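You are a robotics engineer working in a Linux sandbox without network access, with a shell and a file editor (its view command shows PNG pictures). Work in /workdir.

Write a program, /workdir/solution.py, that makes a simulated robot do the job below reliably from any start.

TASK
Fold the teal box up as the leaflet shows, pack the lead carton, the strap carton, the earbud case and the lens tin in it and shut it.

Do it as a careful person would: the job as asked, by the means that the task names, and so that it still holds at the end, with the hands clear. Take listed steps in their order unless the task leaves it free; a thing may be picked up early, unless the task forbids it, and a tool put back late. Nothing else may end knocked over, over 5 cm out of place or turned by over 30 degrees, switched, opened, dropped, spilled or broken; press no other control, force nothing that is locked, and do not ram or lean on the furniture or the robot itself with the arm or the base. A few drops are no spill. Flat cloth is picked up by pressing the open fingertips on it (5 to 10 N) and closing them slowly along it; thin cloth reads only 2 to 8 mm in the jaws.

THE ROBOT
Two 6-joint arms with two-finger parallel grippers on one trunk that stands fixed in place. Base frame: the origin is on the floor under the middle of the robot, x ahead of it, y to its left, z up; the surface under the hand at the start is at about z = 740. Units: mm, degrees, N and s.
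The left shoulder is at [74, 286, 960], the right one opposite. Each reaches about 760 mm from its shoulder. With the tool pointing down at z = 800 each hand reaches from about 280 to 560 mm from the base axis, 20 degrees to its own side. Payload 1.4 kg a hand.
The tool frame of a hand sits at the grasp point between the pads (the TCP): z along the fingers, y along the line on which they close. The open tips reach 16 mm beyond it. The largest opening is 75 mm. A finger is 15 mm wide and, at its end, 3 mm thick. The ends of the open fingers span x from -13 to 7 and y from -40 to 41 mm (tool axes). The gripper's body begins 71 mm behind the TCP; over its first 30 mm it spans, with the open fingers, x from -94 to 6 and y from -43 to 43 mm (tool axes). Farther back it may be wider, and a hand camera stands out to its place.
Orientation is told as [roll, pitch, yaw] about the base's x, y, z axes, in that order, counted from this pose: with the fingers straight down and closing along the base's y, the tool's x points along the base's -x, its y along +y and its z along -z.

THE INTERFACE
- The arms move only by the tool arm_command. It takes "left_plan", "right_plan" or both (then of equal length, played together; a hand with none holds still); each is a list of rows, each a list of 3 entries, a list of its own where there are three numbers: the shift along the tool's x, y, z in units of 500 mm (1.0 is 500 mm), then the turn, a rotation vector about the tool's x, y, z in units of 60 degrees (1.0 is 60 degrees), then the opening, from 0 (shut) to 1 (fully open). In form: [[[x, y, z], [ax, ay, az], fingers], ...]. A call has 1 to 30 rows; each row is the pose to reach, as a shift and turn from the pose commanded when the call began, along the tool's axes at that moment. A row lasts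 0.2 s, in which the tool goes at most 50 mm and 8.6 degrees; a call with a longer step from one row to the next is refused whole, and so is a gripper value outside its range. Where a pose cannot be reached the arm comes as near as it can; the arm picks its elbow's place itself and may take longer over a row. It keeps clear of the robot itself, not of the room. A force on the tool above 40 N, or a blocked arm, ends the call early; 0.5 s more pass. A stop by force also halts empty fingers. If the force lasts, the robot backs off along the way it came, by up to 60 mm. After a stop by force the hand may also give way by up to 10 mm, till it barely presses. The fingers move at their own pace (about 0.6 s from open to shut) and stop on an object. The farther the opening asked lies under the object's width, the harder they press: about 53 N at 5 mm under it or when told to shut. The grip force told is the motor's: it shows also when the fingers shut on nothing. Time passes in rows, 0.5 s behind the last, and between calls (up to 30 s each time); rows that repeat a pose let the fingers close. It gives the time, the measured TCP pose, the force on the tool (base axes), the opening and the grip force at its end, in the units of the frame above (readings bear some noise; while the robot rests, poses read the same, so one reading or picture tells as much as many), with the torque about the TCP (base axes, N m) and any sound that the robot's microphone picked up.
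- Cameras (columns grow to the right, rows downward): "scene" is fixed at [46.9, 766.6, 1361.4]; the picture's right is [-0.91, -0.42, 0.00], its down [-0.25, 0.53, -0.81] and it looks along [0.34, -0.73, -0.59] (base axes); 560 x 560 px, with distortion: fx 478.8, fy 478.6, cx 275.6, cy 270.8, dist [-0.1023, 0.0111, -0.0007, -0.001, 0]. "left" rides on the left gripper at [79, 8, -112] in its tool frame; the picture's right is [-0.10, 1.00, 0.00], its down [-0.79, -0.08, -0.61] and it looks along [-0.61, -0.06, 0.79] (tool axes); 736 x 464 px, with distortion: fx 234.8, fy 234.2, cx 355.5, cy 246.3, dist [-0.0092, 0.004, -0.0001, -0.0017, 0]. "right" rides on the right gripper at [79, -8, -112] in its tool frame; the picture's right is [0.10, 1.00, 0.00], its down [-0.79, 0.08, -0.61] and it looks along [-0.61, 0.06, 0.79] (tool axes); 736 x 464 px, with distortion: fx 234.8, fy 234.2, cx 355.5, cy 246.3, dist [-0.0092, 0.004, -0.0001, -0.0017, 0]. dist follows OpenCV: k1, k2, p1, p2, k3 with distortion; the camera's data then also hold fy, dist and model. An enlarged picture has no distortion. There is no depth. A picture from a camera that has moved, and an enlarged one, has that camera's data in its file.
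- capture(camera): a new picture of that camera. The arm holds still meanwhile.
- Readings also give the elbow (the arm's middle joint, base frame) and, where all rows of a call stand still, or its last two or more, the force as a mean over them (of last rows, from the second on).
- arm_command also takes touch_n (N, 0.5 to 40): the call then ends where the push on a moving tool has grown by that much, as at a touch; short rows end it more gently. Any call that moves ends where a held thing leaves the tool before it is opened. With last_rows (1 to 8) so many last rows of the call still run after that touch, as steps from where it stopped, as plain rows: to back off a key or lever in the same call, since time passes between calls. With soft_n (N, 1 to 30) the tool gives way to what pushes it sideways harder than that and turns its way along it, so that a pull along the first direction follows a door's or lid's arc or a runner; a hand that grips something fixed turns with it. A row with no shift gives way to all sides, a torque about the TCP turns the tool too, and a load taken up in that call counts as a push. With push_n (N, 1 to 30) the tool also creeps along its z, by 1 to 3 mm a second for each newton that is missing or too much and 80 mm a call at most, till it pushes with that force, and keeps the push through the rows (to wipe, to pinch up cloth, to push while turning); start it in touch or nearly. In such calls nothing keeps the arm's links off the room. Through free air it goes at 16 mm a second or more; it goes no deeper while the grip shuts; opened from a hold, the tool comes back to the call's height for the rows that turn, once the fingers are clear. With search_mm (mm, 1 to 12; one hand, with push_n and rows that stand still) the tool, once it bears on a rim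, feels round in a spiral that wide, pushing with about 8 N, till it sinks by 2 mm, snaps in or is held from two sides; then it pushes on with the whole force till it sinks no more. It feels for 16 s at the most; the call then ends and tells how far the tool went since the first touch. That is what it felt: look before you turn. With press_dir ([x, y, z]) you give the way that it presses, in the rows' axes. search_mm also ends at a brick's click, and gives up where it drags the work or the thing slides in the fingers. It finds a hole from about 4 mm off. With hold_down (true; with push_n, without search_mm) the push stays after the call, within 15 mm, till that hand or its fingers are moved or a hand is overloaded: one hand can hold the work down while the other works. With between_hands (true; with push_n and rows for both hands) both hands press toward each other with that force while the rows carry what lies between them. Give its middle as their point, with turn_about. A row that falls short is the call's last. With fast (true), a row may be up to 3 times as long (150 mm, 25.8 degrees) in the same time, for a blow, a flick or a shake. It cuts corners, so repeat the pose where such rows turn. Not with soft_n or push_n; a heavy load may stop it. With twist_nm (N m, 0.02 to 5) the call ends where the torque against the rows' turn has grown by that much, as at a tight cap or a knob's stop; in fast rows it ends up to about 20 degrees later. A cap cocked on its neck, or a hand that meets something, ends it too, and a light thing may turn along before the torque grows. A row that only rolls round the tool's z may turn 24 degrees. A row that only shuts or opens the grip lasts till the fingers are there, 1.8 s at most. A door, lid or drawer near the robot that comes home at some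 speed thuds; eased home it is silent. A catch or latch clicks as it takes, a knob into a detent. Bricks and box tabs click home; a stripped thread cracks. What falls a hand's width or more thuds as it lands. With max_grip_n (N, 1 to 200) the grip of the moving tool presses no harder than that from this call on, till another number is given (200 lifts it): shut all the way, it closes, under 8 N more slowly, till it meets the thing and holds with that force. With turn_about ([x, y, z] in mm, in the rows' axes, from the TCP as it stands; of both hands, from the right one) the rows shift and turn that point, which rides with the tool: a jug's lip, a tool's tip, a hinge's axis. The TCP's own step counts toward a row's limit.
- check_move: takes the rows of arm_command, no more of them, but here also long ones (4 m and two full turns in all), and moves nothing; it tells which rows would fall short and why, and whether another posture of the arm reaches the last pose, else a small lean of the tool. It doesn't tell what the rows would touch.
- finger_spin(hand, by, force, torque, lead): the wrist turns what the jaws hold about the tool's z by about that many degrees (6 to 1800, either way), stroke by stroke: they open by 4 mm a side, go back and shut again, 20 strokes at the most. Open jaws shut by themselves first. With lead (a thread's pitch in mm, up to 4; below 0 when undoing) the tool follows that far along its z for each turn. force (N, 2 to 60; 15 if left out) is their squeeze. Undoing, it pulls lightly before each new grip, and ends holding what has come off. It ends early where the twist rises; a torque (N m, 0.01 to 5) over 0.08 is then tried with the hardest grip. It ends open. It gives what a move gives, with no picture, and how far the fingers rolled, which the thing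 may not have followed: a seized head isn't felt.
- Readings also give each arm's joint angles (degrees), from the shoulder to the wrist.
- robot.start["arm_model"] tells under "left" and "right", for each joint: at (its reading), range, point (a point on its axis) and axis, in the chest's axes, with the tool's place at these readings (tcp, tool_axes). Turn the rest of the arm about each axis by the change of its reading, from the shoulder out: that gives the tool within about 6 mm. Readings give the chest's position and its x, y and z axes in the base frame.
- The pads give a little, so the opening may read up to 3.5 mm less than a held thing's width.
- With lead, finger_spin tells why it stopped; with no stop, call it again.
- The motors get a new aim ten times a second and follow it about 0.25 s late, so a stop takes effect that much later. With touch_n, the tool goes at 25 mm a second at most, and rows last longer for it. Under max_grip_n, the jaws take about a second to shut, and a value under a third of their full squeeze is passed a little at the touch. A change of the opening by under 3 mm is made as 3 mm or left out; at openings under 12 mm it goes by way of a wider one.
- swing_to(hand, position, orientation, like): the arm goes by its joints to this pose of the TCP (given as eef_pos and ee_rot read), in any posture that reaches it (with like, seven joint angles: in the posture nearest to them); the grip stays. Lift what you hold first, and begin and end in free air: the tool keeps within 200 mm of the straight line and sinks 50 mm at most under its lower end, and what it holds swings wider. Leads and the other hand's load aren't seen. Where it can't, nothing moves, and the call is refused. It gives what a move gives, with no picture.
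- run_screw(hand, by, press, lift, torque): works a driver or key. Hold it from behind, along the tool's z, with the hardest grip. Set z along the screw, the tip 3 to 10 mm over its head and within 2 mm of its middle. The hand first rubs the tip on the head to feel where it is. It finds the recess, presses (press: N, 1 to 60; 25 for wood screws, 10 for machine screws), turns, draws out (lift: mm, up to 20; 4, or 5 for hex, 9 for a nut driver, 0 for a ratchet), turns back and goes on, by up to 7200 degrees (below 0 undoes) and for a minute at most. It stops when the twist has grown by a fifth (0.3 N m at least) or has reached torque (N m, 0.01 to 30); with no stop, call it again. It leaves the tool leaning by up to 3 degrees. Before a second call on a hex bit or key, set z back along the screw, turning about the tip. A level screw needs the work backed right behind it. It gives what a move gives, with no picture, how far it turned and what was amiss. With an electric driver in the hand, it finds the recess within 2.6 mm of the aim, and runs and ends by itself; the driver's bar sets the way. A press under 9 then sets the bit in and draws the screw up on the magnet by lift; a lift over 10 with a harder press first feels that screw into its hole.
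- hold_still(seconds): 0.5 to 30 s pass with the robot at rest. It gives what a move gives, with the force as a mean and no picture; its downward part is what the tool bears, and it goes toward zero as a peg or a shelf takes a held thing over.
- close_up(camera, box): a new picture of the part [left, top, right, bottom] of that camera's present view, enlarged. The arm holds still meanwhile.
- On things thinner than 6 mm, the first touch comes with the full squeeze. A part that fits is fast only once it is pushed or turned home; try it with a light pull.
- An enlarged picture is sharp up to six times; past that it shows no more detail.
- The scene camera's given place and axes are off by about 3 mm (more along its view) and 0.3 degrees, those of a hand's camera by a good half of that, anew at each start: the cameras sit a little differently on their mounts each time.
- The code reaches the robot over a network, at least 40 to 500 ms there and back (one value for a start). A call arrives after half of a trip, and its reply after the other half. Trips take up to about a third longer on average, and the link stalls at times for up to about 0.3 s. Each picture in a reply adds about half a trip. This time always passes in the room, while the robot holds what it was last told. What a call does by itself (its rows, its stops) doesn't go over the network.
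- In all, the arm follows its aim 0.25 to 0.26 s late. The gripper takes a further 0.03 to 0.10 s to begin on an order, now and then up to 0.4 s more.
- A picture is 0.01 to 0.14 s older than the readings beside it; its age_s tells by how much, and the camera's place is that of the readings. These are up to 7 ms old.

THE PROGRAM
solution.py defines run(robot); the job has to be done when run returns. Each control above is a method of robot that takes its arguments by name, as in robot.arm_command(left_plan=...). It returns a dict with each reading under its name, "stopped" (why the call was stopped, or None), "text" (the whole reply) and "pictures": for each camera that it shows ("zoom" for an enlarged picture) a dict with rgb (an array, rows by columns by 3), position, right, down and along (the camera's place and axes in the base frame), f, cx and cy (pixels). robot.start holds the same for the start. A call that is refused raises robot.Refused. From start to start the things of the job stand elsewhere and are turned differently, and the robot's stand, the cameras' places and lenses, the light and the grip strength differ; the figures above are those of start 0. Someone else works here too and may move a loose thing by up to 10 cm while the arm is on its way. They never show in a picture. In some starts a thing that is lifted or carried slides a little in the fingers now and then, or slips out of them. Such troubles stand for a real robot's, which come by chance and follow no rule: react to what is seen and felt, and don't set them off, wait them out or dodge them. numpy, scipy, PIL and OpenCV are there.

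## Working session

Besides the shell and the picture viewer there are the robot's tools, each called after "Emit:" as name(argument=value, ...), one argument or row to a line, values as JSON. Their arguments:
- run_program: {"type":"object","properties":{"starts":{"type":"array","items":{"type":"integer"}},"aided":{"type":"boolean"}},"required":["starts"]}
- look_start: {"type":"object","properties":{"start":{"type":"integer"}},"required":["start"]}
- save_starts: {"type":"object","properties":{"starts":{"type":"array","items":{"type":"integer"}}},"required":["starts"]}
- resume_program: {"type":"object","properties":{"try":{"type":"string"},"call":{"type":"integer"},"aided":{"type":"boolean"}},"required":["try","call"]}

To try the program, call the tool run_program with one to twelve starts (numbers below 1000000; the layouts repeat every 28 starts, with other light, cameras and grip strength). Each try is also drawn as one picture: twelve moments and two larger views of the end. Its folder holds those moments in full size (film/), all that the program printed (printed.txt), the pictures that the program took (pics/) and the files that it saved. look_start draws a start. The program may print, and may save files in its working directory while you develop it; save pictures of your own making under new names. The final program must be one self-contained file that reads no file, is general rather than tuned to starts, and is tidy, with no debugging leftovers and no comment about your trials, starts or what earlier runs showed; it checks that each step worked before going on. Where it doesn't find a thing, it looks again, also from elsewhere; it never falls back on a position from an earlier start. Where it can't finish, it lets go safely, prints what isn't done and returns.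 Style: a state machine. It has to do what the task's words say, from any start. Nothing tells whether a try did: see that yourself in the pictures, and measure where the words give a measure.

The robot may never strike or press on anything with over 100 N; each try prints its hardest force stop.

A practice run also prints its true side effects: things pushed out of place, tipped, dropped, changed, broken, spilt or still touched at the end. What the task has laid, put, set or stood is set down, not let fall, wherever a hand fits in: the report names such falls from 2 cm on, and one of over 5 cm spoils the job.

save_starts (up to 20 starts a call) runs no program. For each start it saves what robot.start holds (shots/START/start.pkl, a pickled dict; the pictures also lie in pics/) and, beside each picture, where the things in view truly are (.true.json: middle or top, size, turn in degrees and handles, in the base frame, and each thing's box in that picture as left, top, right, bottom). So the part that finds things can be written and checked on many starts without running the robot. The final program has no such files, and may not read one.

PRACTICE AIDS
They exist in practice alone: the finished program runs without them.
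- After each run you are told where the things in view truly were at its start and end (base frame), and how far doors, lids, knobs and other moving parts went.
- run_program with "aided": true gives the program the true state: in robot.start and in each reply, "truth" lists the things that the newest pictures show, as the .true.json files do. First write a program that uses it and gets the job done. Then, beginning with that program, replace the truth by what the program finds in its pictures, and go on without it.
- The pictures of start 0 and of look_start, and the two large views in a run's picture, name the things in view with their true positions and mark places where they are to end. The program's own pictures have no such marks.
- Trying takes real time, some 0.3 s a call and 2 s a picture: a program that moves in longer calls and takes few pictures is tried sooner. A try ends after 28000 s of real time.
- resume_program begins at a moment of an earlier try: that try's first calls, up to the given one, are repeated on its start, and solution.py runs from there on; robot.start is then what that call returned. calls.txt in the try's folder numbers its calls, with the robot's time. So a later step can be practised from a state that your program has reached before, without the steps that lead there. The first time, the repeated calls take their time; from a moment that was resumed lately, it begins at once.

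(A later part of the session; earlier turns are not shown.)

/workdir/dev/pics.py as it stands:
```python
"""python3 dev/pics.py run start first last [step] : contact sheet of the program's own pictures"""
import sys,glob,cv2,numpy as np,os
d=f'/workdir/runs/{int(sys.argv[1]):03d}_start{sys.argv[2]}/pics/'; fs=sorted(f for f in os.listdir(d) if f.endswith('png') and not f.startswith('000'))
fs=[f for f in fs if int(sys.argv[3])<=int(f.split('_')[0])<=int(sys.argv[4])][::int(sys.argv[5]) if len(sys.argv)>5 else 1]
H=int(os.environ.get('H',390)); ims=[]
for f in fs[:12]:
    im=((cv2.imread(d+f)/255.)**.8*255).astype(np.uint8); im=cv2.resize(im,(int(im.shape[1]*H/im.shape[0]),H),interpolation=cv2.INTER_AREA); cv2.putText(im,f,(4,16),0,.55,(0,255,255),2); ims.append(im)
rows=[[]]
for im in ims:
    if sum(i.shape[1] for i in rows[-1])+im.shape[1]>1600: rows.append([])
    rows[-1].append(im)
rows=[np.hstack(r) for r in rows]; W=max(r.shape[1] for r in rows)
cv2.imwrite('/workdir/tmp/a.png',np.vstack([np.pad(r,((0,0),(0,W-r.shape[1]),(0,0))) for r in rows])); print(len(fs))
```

```bash
cd /workdir && cat src/c_sight.py
```

```text
# ----------------------------------------------------------------- pictures

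class Picture:
    """A picture with its camera."""

    def __init__(self, data):
        self.rgb = data["rgb"]
        self.height, self.width = self.rgb.shape[:2]
        self.camera = Frame(np.array([data["right"], data["down"], data["along"]]).T, data["position"])
        self.focal = vec(data["f"], data.get("fy", data["f"]))
        self.centre = vec(data["cx"], data["cy"])
        self.dist = np.array(data.get("dist", np.zeros(5)), float)
        smooth = cv2.GaussianBlur(self.rgb.astype(np.float32), (0, 0), 0.6)
        self.teal = (smooth[..., 1:].mean(-1) - smooth[..., 0]) / (smooth.mean(-1) + 12)
        grey = (np.abs(self.teal - 0.04) < 0.19) & (smooth.mean(-1) < 95)
        self.veil = cv2.morphologyEx(grey.astype(np.float32), cv2.MORPH_OPEN, np.ones((5, 5)))     # the grippers

    def project(self, points):
        local = (np.asarray(points, float) - self.camera.t) @ self.camera.R
        depth = np.maximum(local[..., 2], 1.0)
        x, y = local[..., 0] / depth, local[..., 1] / depth
        k1, k2, p1, p2, k3 = self.dist
        r2 = x * x + y * y
        k = 1 + k1 * r2 + k2 * r2 ** 2 + k3 * r2 ** 3
        bent = np.stack([x * k + 2 * p1 * x * y + p2 * (r2 + 2 * x * x),
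                         y * k + p1 * (r2 + 2 * y * y) + 2 * p2 * x * y], -1)
        return np.where((r2 < 4)[..., None], bent * self.focal + self.centre, -1e4)

    def rays(self, pixels):
        K = np.array([[self.focal[0], 0, self.centre[0]], [0, self.focal[1], self.centre[1]], [0, 0, 1]])
        flat = cv2.undistortPoints(np.asarray(pixels, float).reshape(-1, 1, 2), K, self.dist)[:, 0]
        return np.c_[flat, np.ones(len(flat))] @ self.camera.R.T

    def on_level(self, pixels, height):
        rays = self.rays(pixels)
        return self.camera.t + rays * (height - self.camera.t[2]) / np.minimum(rays[:, 2:], -1e-3)

    def holds(self, pixels, border=3):
        x, y = pixels[..., 0], pixels[..., 1]
        return (x > border) & (x < self.width - border) & (y > border) & (y < self.height - border)

    def tints(self):
        """Masks of the colours that matter, judged against the wood of the table."""
        r, g, b = np.log(cv2.GaussianBlur(self.rgb.astype(np.float32), (0, 0), 0.8) + 2).transpose(2, 0, 1)
        wood = (np.abs(r - g - 0.32) < 0.22) & (np.abs(b - g + 0.45) < 0.25) & (g > 3.8)
        red, blue, level = (c - np.median(c[wood] if wood.any() else c) for c in (r - g, b - g, g))
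        grey, glare = (blue > 0.16) & (np.abs(red + 0.26) < 0.18), level > 0.3
        return {"yellow": (blue < np.where(glare, -0.15, -0.35)) & (np.abs(red + 0.05) < 0.25) & (level > -1.2),
                "pink": (blue > 0.2) & (red > -0.04) & (level > -1.2), "pale": grey & (level > -0.4),
                "robot": (blue > 0.1) & (red > -0.5) & (level <= -0.4), "wood": wood, "glare": glare}

    def from_above(self, plane, reach):
        """A function that maps a mask of the picture on a plane, with a cell for each millimetre."""
        x, y = np.meshgrid(np.arange(-reach[0], reach[0]), np.arange(-reach[1], reach[1]))
        pixels = np.float32(self.project(plane(np.stack([x, y, 0 * x], -1))))
        return lambda mask, outside=0: cv2.remap(np.float32(mask), pixels, None, cv2.INTER_LINEAR, borderValue=outside) > 0.5

    @staticmethod
    def sample(image, pixels):
        return map_coordinates(image, [pixels[..., 1], pixels[..., 0]], order=1, mode="nearest")


def climb(merit, start, steps):
    """A summit of the merit near the start, and its height; the steps are halved three times."""
    best, height = np.array(start, float), merit(*start)
    for scale in (1, 0.5, 0.25, 0.125):
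        risen = True
        while risen:
            risen = False
            for step in np.r_[np.diag(steps), -np.diag(steps)] * scale:
                found = merit(*(best + step))
                if found > height:
                    best, height, risen = best + step, found, True
    return best, height


def hull_of(points):
    return cv2.convexHull(np.float32(points)[:, :2].copy())[:, 0]


def depth_in(points, point):
    """How far a point lies within the hull of the points, seen from above; below 0 outside of it."""
    return cv2.pointPolygonTest(hull_of(points), (float(point[0]), float(point[1])), True)


def filled(shape, *polygons):
    canvas = np.zeros(shape, np.uint8)
    for polygon in polygons:
        cv2.fillPoly(canvas, [np.round(np.clip(polygon, -2000, 2000) * 8).astype(np.int32)], 1, shift=3)
    return canvas > 0


# ------------------------------------------------------------------ the box
# Box frame: u across the blank, v towards the lid, w up from the table; origin under the
# middle of the bottom. Panels are given as they lie in the flat blank.

CARD = 2.7


class Panel:
    def __init__(self, parent, hinge, outward, outline, creases, holes=()):
        self.parent, self.outward = parent, outward
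        self.hinge = vec(*hinge, CARD / 2)
        self.axis = np.cross(outward, W)
        self.outline = np.array(outline, float)
        self.length = ((self.outline - hinge) @ outward[:2]).max()
        rim = np.array(self.rim_of(self.outline, creases, 1)
                       + [point for hole in holes for point in self.rim_of(np.array(hole), (), -1)])
        self.rim, self.normals, self.on_crease = rim[:, :3], rim[:, 3:6], rim[:, 6] > 0
        self.corner = self.outline.min(0) - 2
        self.mask = np.zeros(((self.outline.max(0) - self.corner + 2) * 2).astype(int)[::-1], np.uint8)
        cv2.fillPoly(self.mask, [np.round((np.array(line) - self.corner) * 2).astype(np.int32)
                                 for line in (outline, *holes)], 1)

    @staticmethod
    def rim_of(line, creases, side):
        ends = np.roll(line, -1, 0)
        side = side * np.sign((line[:, 0] * ends[:, 1] - line[:, 1] * ends[:, 0]).sum())
        rim = []
        for index, (a, b) in enumerate(zip(line, ends)):
            size = np.linalg.norm(b - a)
            along = (b - a) / size
            rim += [(*(a + along * s), CARD / 2, side * along[1], -side * along[0], 0, index in creases)
                    for s in np.arange(2.5, size - 2.5, 4.0)]
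        return rim

    def covers(self, points):
        cell = np.round((points[..., :2] - self.corner) * 2).astype(int)
        return self.mask[np.clip(cell[..., 1], 0, self.mask.shape[0] - 1),
                         np.clip(cell[..., 0], 0, self.mask.shape[1] - 1)] > 0


def blank_panels():
    def both(half):
        return half + [(-u, v) for u, v in half[::-1]]

    slots = [[(s * 34.7, -73.5), (s * 71.3, -73.5), (s * 71.3, -69), (s * 34.7, -69)] for s in (-1, 1)]
    panels = {
        "bottom": Panel(None, (0, 0), V, both([(96.6, -76.7), (96.6, 76.6)]), (0, 1, 2, 3), slots),
        "front": Panel("bottom", (0, -76.7), -V, both([(97, -76.7), (97, -129.7)]), (1, 3)),
        "top": Panel("front", (0, -129.7), -V, both([(93.2, -129.7), (93.2, -136.3)]), (1, 3)),
        "inner": Panel("top", (0, -136.3), -V, both([(93, -136.3), (90.3, -187.5), (70, -187.5), (68, -190.5),
                                                    (37, -190.5), (35.5, -187.5)]), (11,)),
        "back": Panel("bottom", (0, 76.6), V, both([(96, 76.6), (96, 129.7)]), (1, 3)),
        "lid": Panel("back", (0, 129.7), V, both([(92.3, 129.7), (92.3, 272.6)]), (0, 1, 2, 3)),
        "flap": Panel("lid", (0, 272.6), V, both([(86.5, 272.6), (75, 314.5)]), (3,)),
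    }
    wing = [(92.3, 135), (98, 136.5), (108.5, 141), (118.5, 151), (127.5, 165), (136.3, 183), (136.3, 245.7),
            (92.3, 263)]
    ear = [(98.7, 73.3), (146.7, 73.3), (146.7, 114), (136.8, 132.6), (98.7, 132.6)]
    for s, side in ((-1, "left"), (1, "right")):
        panels[f"{side} side"] = Panel("bottom", (s * 96.6, 0), s * U, [
            (s * 96.6, -73.3), (s * 148.5, -73.3), (s * 148.5, 73.3), (s * 96.6, 73.3)], (0, 2, 3))
        panels[f"{side} wing"] = Panel("lid", (s * 92.3, 210), s * U, [(s * u, v) for u, v in wing], (7,))
        for e, end in ((-1, "front"), (1, "back")):
            panels[f"{side} {end} ear"] = Panel(f"{side} side", (s * 122, e * 73.3), e * V,
                                                [(s * u, e * v) for u, v in ear], (0,))
    return panels


PANELS = blank_panels()
HINGES = [name for name in PANELS if name != "bottom"]
LOCKED = {"front": 90, "top": 83, "inner": 97, "left side": 90, "right side": 90, "left front ear": 90, "right front ear": 90}
SPRUNG = {"top": 47, "inner": 65}       # a double wall that has come out of its slots
UPRIGHT = 74.0          # a front wall that stands so steeply by itself is held by its tabs
RIM_PANEL = np.concatenate([[k] * len(p.rim) for k, p in enumerate(PANELS.values())])
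RIM_CREASE = np.concatenate([p.on_crease for p in PANELS.values()])


def panel_frames(pose, angles):
    """For each panel, where its points in the flat blank have got to."""
    frames = {"bottom": pose}
    for name in HINGES:
        panel = PANELS[name]
        frames[name] = frames[panel.parent] @ Frame.about(panel.hinge, turn(panel.axis, angles[name]))
    return frames


def card_in_the_way(frames, eye, points):
    """Per panel and point: where the ray from the eye meets the panel, 1 being the point itself."""
    hits = np.full((len(PANELS), len(points)), np.inf)
    for k, (name, panel) in enumerate(PANELS.items()):
        back = frames[name].inverse()
        start = back(eye)
        ray = back(points) - start
        share = (CARD / 2 - start[2]) / np.where(np.abs(ray[:, 2]) < 1e-6, 1e-6, ray[:, 2])
        met = (share > 0) & (share < 50)
        met[met] = panel.covers(start + share[met, None] * ray[met])
        hits[k, met] = share[met]
    return hits


Rim = namedtuple("Rim", "points pixels across panel")


def visible_rim(picture, frames):
    """The points of the card's rim at which the picture should change from teal to something else."""
    eye = picture.camera.t
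    points, normals, faces = [], [], []
    for name, panel in PANELS.items():
        frame = frames[name]
        face = frame.R[:, 2] * np.sign((eye - frame(panel.hinge)) @ frame.R[:, 2])
        points.append(frame(panel.rim) + face * CARD / 2)
        normals.append(panel.normals @ frame.R.T)
        faces.append(np.tile(face, (len(panel.rim), 1)))
    points, normals, faces = map(np.concatenate, (points, normals, faces))
    sight = eye - points
    distance = np.linalg.norm(sight, axis=1)
    sight /= distance[:, None]
    pixels = picture.project(points)
    tangent = picture.project(points + np.cross(faces, normals)) - pixels
    across = tangent[:, ::-1] * (1, -1) / (np.linalg.norm(tangent, axis=1)[:, None] + 1e-9)
    facing, cut = (faces * sight).sum(1), (normals * sight).sum(1)
    edge_on = ~RIM_CREASE & (facing <= 0.1) & (cut > 0.5)       # nothing shows there but the brown cut
    outwards = np.where(edge_on[:, None], -faces, normals)
    stretch = ((picture.project(points + outwards) - pixels) * across).sum(1)
    across *= np.sign(stretch)[:, None]
    scale = picture.focal[0] / distance
    step = outwards * np.clip(1.6 / (np.abs(stretch) + 1e-6), 1.2, 12)[:, None]
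    beyond = points + step - faces * CARD * np.where(edge_on, 1.0, 0.5)[:, None]
    hits = card_in_the_way(frames, eye, np.r_[points - normals - faces * CARD / 2, beyond, (points - step)[edge_on]])
    hits[RIM_PANEL, np.arange(len(points))] = np.inf
    hidden, behind, backing = np.split(hits.min(0), [len(points), 2 * len(points)])
    shows_cut = ~RIM_CREASE & (cut * CARD * scale > 1.2) & (behind > 1.01)
    seen = picture.holds(pixels) & (hidden > 0.995)
    shows_face = facing > np.where(RIM_CREASE, 0.01, 0.1)
    shows_face[edge_on] = np.isfinite(backing)
    own = seen & shows_face & (np.isinf(behind) | shows_cut)
    other = seen & shows_cut & np.isfinite(behind) & (cut * CARD * scale > 2.5)
    far_side = points[other] - faces[other] * CARD
    return Rim(np.r_[points[own], far_side], np.r_[pixels[own], picture.project(far_side)],
               np.r_[across[own], -across[other]], np.r_[RIM_PANEL[own], RIM_PANEL[other]])


def find_edges(picture, rim, reach):
    """For each rim point, the offset in pixels to the nearest place where the teal ends, or nan."""
    offsets = np.arange(-reach - 3, reach + 4.01, 0.5)
    pixels = rim.pixels[:, None] + rim.across[:, None] * offsets[:, None]
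    profile = picture.sample(picture.teal, pixels)
    drop = profile[:, 4:-8] - profile[:, 8:-4]
    before, at, after = drop[:, :-2], drop[:, 1:-1], drop[:, 2:]
    veiled = picture.sample(picture.veil, pixels[:, 13:-1]) > 0.5
    edge = (at >= before) & (at > after) & (at > 0.15) & (profile[:, 3:-11] > 0.25) & ~veiled
    places = offsets[7:-7]
    nearest = np.where(edge, np.abs(places), np.inf).argmin(1)
    pick = np.arange(len(nearest)), nearest
    curve = np.minimum(before[pick] - 2 * at[pick] + after[pick], -1e-6)
    return np.where(edge[pick], places[nearest] + 0.25 * (before[pick] - after[pick]) / curve, np.nan)


def unveiled(picture, rim):
    """Which rim points are not behind the robot."""
    inside, outside = rim.pixels - 2 * rim.across, rim.pixels + 3 * rim.across
    return (np.abs(picture.sample(picture.teal, inside) - 0.07) > 0.2) & (picture.sample(picture.veil, outside) < 0.5)


def moved_by(name):
    """Which panels turn with a hinge."""
    def below(panel):
        return panel is not None and (panel == name or below(PANELS[panel].parent))
    return np.array([below(panel) for panel in PANELS])


MOVED_BY = {name: moved_by(name) for name in HINGES}
ROUGH = (25, 25, 6, 2, 2, 8)            # doubts about the box's pose, in mm and degrees
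ON_TABLE = (15, 15, 2, 0.7, 0.7, 6)


class Fit(namedtuple("Fit", "picture pose angles matched share")):
    """The box as a picture shows it, with the number and the share of rim points that bear it out."""

    @property
    def good(self):
        return self.matched >= 40 and self.share >= np.interp(self.matched, (80, 120), (0.5, 0.38))


def fit_box(picture, guess, doubt, pose, angles, loose, ignore, reaches):
    """Fit the box's pose, within some doubt of a guess, and the loose hinges' angles to the edges in a picture."""
    angles, first = dict(angles), dict(angles)
    ignored = np.any([MOVED_BY[name] for name in ignore] + [np.zeros(len(PANELS), bool)], 0)
    for reach in reaches:
        for _ in range(2):
            frames = panel_frames(pose, angles)
            rim = visible_rim(picture, frames)
            rim = Rim(*(part[~ignored[rim.panel]] for part in rim))
            offsets = find_edges(picture, rim, reach)
            found = ~np.isnan(offsets)
            if found.sum() < 12:
                return Fit(picture, pose, angles, 0, 0.0)
            points, pixels, across, panel = (part[found] for part in rim)
            offsets, middle = offsets[found], points.mean(0)
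            motions = [np.tile(axis, (len(points), 1)) for axis in np.eye(3)]
            motions += [np.cross(axis, points - middle) * np.radians(1) for axis in np.eye(3)]
            for name in loose:
                frame, own = frames[name], PANELS[name]
                motions.append(np.cross(frame.R @ own.axis, points - frame(own.hinge))
                               * np.radians(1) * MOVED_BY[name][panel, None])
            J = np.array([((picture.project(points + 0.1 * m) - pixels) * across).sum(1) * 10 for m in motions]).T
            prior = (reach / np.r_[doubt, np.full(len(loose), 4.0)]) ** 2
            gone = np.r_[middle - guess(pose.inverse()(middle)), to_rotvec(pose.R @ guess.R.T),
                         [angles[name] - first[name] for name in loose]]
            step = np.zeros(len(prior))
            for _ in range(3):
                weight = 1 / (1 + ((offsets - J @ step) / (reach / 4)) ** 2)
                step = np.linalg.solve(J.T @ (J * weight[:, None]) + np.diag(prior),
                                       J.T @ (weight * offsets) - prior * gone)
            pose = Frame(t=step[:3]) @ Frame.about(middle, from_rotvec(step[3:6])) @ pose
            for name, change in zip(loose, step[6:]):
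                angles[name] += change
    matched = int((np.abs(offsets) < 1.2).sum())
    return Fit(picture, pose, angles, matched, matched / max(matched, unveiled(picture, rim).sum(), 1))


def spot_checks(picture):
    """Points on rays through a coarse grid of pixels, and how much it counts that card lies on each."""
    pixels = np.stack(np.meshgrid(np.arange(4, picture.width, 8), np.arange(4, picture.height, 8)), -1).reshape(-1, 2)
    weights = np.where(picture.sample(picture.teal, pixels) > 0.25, 0.5, -0.25 * (1 - picture.sample(picture.veil, pixels)))
    return picture.camera.t + picture.rays(pixels) * 100, weights


def agreement(picture, spots, pose, angles, reach):
    """Points of the card's rim and area that the picture confirms, less those that it refutes."""
    frames = panel_frames(pose, angles)
    rim = visible_rim(picture, frames)
    closeness = np.nan_to_num(1 - (find_edges(picture, rim, reach) / (reach + 1)) ** 2)
    covered = np.isfinite(card_in_the_way(frames, picture.camera.t, spots[0])).any(0)
    crowd = (np.exp(-cdist(rim.pixels, rim.pixels, "sqeuclidean") / 12) * (rim.across @ rim.across.T > 0.5)).sum(1)
    return 1.4 * (closeness - 0.5 * ((closeness == 0) & unveiled(picture, rim))) @ (1 / np.maximum(crowd, 1)) + spots[1] @ covered


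def aligned(picture, pose, angles):
    """The pose, turned about the camera till the box best covers the teal; that camera may point some degrees off."""
    eye, (points, weights) = picture.camera.t, spot_checks(picture)

    def turned(*rotation):
        return Frame.about(eye, from_rotvec(vec(*rotation))) @ pose

    def merit(*rotation):
        return weights @ np.isfinite(card_in_the_way(panel_frames(turned(*rotation), angles), eye, points)).any(0)

    return turned(*climb(merit, ZERO, (3, 3, 3))[0])


def springy(angles):
    """The hinges of panels that neither lie on the table nor are held by the locked front wall."""
    def raised(name):
        return name != "bottom" and (abs(angles[name]) > 5 or raised(PANELS[name].parent))

    return [name for name in HINGES if raised(name) and not (angles["front"] > UPRIGHT and name in LOCKED)]


def measure_box(picture, guess, angles, ranges, doubt=ON_TABLE):
    """Like fit_box, for hinges of which no more is known than a range of angles."""
    loose = [name for name in springy(angles) if name not in ranges]
    pose = fit_box(picture, guess, doubt, guess, angles, [], ranges, (24, 16)).pose
    _, pose, angles, *_ = fit_box(picture, guess, doubt, pose, angles, loose, ranges, (12, 8, 5, 3))
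    expected, spots = dict(angles), spot_checks(picture)

    def merit(pose, angles, reach):
        return agreement(picture, spots, pose, angles, reach) - 0.05 * sum(abs(angles[name] - expected[name]) for name in ranges)

    def best(names, step, reach):
        grid = product(*(np.arange(ranges[name][0], ranges[name][1] + 1, step) for name in names))
        return max(({**angles, **dict(zip(names, values))} for values in grid), key=lambda trial: merit(pose, trial, reach))

    for first, second in zip(ranges, list(ranges)[1:]):
        if MOVED_BY[first][list(PANELS).index(second)]:
            angles = fit_box(picture, guess, doubt, pose, best((first, second), 5.0, 6), [first, second], [], (6, 4)).angles
    rough = angles
    for name in ranges:
        angles = best((name,), 2.0, 3)
    fits = [fit_box(picture, guess, doubt, pose, start, loose + list(ranges), [], (5, 4, 3, 2))
            for start in ([angles] if angles == rough else [angles, rough])]
    return max(fits, key=lambda fit: merit(fit.pose, fit.angles, 2))


def agreed_angle(fits, name, low, high):
    """The angle of a hinge that several pictures bear out best; one alone may show its panel edge-on."""
    angles = np.arange(low, high + 1, 2.0)
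    merits = [[agreement(fit.picture, spots, fit.pose, {**fit.angles, name: angle}, 3) for angle in angles]
              for fit in fits for spots in [spot_checks(fit.picture)]]
    return angles[np.sum(merits, 0).argmax()]


def card_outlines(angles):
    return [frame(np.insert(PANELS[name].outline, 2, CARD / 2, 1)) for name, frame in panel_frames(WORLD, angles).items()]


def find_box(picture, angles, ranges, yaws):
    """The pose in which the box best covers the largest patch of teal before the robot, and how well it does."""
    teal = cv2.morphologyEx(np.uint8(picture.teal > 0.25), cv2.MORPH_OPEN, np.ones((3, 3)))
    _, labels, stats, middles = cv2.connectedComponentsWithStats(cv2.dilate(teal, np.ones((5, 5))))
    areas = stats[:, 4] * (np.linalg.norm(picture.on_level(middles, TABLE_Z) - WORKPLACE, axis=1) < 450)
    if not areas[1:].any():
        return None, 0.0
    teal = ((labels == 1 + areas[1:].argmax()) & (teal > 0))[::2, ::2]
    loose = [name for name in ("front", "back", "lid") if name in ranges]
    limits = np.reshape([ranges[name] for name in loose], (-1, 2)).T
    breaks = np.cumsum([len(panel.outline) for panel in PANELS.values()])[:-1]

    @cache
    def corners(*values):
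        return np.concatenate(card_outlines({**angles, **dict(zip(loose, np.clip(values, *limits)))}))

    def likeness(x, y, yaw, *values):
        shown = filled(teal.shape, *np.split(picture.project(Frame.on_table(x, y, yaw)(corners(*values))) / 2, breaks))
        return (shown & teal).sum() / (shown | teal).sum()

    def summit(yaw, values):
        middle = (corners(*values).min(0) + corners(*values).max(0)) / 2
        x, y, _ = picture.on_level(centre, TABLE_Z + middle[2])[0] - turn(W, yaw) @ middle
        return climb(likeness, (x, y, yaw, *values), [12, 12, 8] + [12] * len(loose))

    centre = np.argwhere(teal).mean(0)[::-1] * 2
    guesses = {tuple(angles[name] for name in loose), *map(tuple, limits)}
    place, merit = max((summit(*start) for start in product(yaws, guesses)), key=lambda top: top[1])
    return Frame.on_table(*place[:3]), merit


# --------------------------------------------------------------- the things

class Thing:
    """A thing to pack; its x runs along its longer side."""

    def __init__(self, length, width, height, rounding, tint):
        self.length, self.width, self.height, self.tint = length, width, height, tint
        self.round = rounding * 2 == width
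        self.outline = np.array([(np.sign(cos(corner + 45)) * (length / 2 - rounding) + rounding * cos(corner + arc),
                                  np.sign(sin(corner + 45)) * (width / 2 - rounding) + rounding * sin(corner + arc), 0)
                                 for corner in (0, 90, 180, 270) for arc in (0, 22, 45, 68, 90)])
        closed = np.r_[self.outline, self.outline[:1]]
        run = np.r_[0, np.cumsum(np.linalg.norm(np.diff(closed, axis=0), axis=1))]
        self.rim = np.array([np.interp(np.linspace(0, run[-1], 60, endpoint=False), run, part) for part in closed.T]).T
        self.normals = np.array([unit(np.cross(along, W)) for along in np.roll(self.rim, -1, 0) - np.roll(self.rim, 1, 0)])


THINGS = {"lead carton": Thing(66, 46, 20, 0, "yellow"), "strap carton": Thing(70, 36, 17, 0, "pink"),
          "earbud case": Thing(58, 38, 21, 11, "pale"), "lens tin": Thing(46, 46, 18, 23, "pale")}
Sighting = namedtuple("Sighting", "name pose likeness")


def patches(own, tinted, thing):
    """The cells of a map's patches that have about the thing's size and some of its tint, and how far to trust each."""
    count, labels, stats, _ = cv2.connectedComponentsWithStats(cv2.morphologyEx(own, cv2.MORPH_OPEN, np.ones((9, 9))))
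    for label in range(1, count):
        place, size, area = stats[label, :2], stats[label, 2:4], stats[label, 4] / (thing.length * thing.width)
        inside = place.min() > 0 and (place + size < own.shape[::-1]).all()
        if inside and 0.3 < area < 3.5 and tinted[labels == label].mean() > 0.15:
            cells = np.argwhere(labels == label)[:, ::-1]
            yield cells, 1.0
            if thing.tint == "pale" and area > 1.5:     # the two pale things may lie side by side
                along = (cells - cells.mean(0)) @ np.linalg.eigh(np.cov(cells.T))[1][:, -1]
                neck = min(range(-16, 17), key=lambda cut: (np.abs(along - cut) < 2).sum())
                yield from ((cells[side * (along - neck) > 3], 0.9) for side in (-1, 1))


def sightings(picture, name, floor, reach):
    """Where the picture shows something like a thing, on the floor given and within reach of its origin."""
    thing = THINGS[name]
    view = picture.from_above(floor @ Frame(t=W * thing.height), reach)
    tints, eye = picture.tints(), floor.inverse()(picture.camera.t)
    tinted = view(tints[thing.tint])
    hidden = view(tints["robot"], outside=1) & ~tinted
    for mask in [tinted] if thing.tint == "pale" else [tinted, tinted | view(tints["glare"])]:
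        own = cv2.morphologyEx(np.uint8(mask), cv2.MORPH_CLOSE, np.ones((5, 5)))
        for cells, trust in patches(own, tinted, thing):
            middle, patch = cells.mean(0), np.zeros_like(own)
            patch[cells[:, 1], cells[:, 0]] = 1
            corner = np.maximum(middle.astype(int) - 75, 0)
            window = np.s_[corner[1]:corner[1] + 150, corner[0]:corner[0] + 150]
            blob = (cv2.dilate(patch[window], np.ones((7, 7))) & own[window]) > 0
            other, shift = (own[window] == 0) & ~hidden[window], vec(*reach) - corner

            def likeness(x, y, yaw):
                top = (thing.outline @ turn(W, yaw).T)[:, :2] + (x, y)
                foot = top + (eye[:2] - top) * thing.height / eye[2]
                face = filled(blob.shape, top + shift)
                whole = filled(blob.shape, hull_of(np.r_[top, foot] + shift))
                shown = face if thing.tint == "pale" else whole
                return (whole & blob).sum() / (blob.sum() + (shown & other).sum() + 0.25 * (shown & hidden[window]).sum())

            (x, y, yaw), merit = max((climb(likeness, (*(middle - reach), yaw), (6, 6, 10)) for yaw in (0, 60, 120)),
                                     key=lambda top: top[1])
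            yield Sighting(name, floor @ Frame(turn(W, yaw), (x, y, 0)), merit * trust)


def outlined(picture, thing, guess, least):
    """The pose near the guess at which edges frame at least that share of the thing, or None; glare does not disturb that."""
    shades = np.log(cv2.GaussianBlur(picture.rgb.astype(np.float32), (0, 0), 0.7) + 8)
    facing = thing.normals @ guess.inverse()(picture.camera.t) > 40
    points, normals = np.r_[thing.rim + W * thing.height, thing.rim[facing]], np.r_[thing.normals, thing.normals[facing]]
    weights = np.where(points[:, 2] > 0, 2, 1)

    def framed(shifts, yaw, band):
        sides = (guess((points + side * normals) @ turn(W, yaw).T + shifts[:, None]) for side in (-band, band))
        inside, outside = (cv2.remap(shades, np.float32(picture.project(side)), None, cv2.INTER_LINEAR) for side in sides)
        return np.average(np.minimum(np.linalg.norm(inside - outside, axis=2) / 0.3, 1), 1, weights)

    shifts, yaws = vec(*product(range(-22, 23, 2), range(-22, 23, 2), [0])), np.arange(-12, 13, 4)
    row, column = np.unravel_index(np.argmax([framed(shifts, yaw, 2) for yaw in yaws]), (len(yaws), len(shifts)))
    (x, y, yaw), merit = climb(lambda x, y, yaw: framed(vec((x, y, 0)), yaw, 1.5)[0], (*shifts[column, :2], yaws[row]), (2, 2, 4))
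    pose = guess @ Frame(turn(W, 0 if thing.round else yaw), (x, y, 0))
    tinted = picture.sample(np.float32(picture.tints()[thing.tint]), picture.project(pose(thing.rim * 0.8 + W * thing.height)))
    note("sight", merit * 100, tinted.mean() * 100, x, y, yaw)
    return pose if merit > least and tinted.mean() > 0.3 else None
```

```bash
cd /workdir && H=330 python3 dev/pics.py 142 143 810 862
```

```text
15
```

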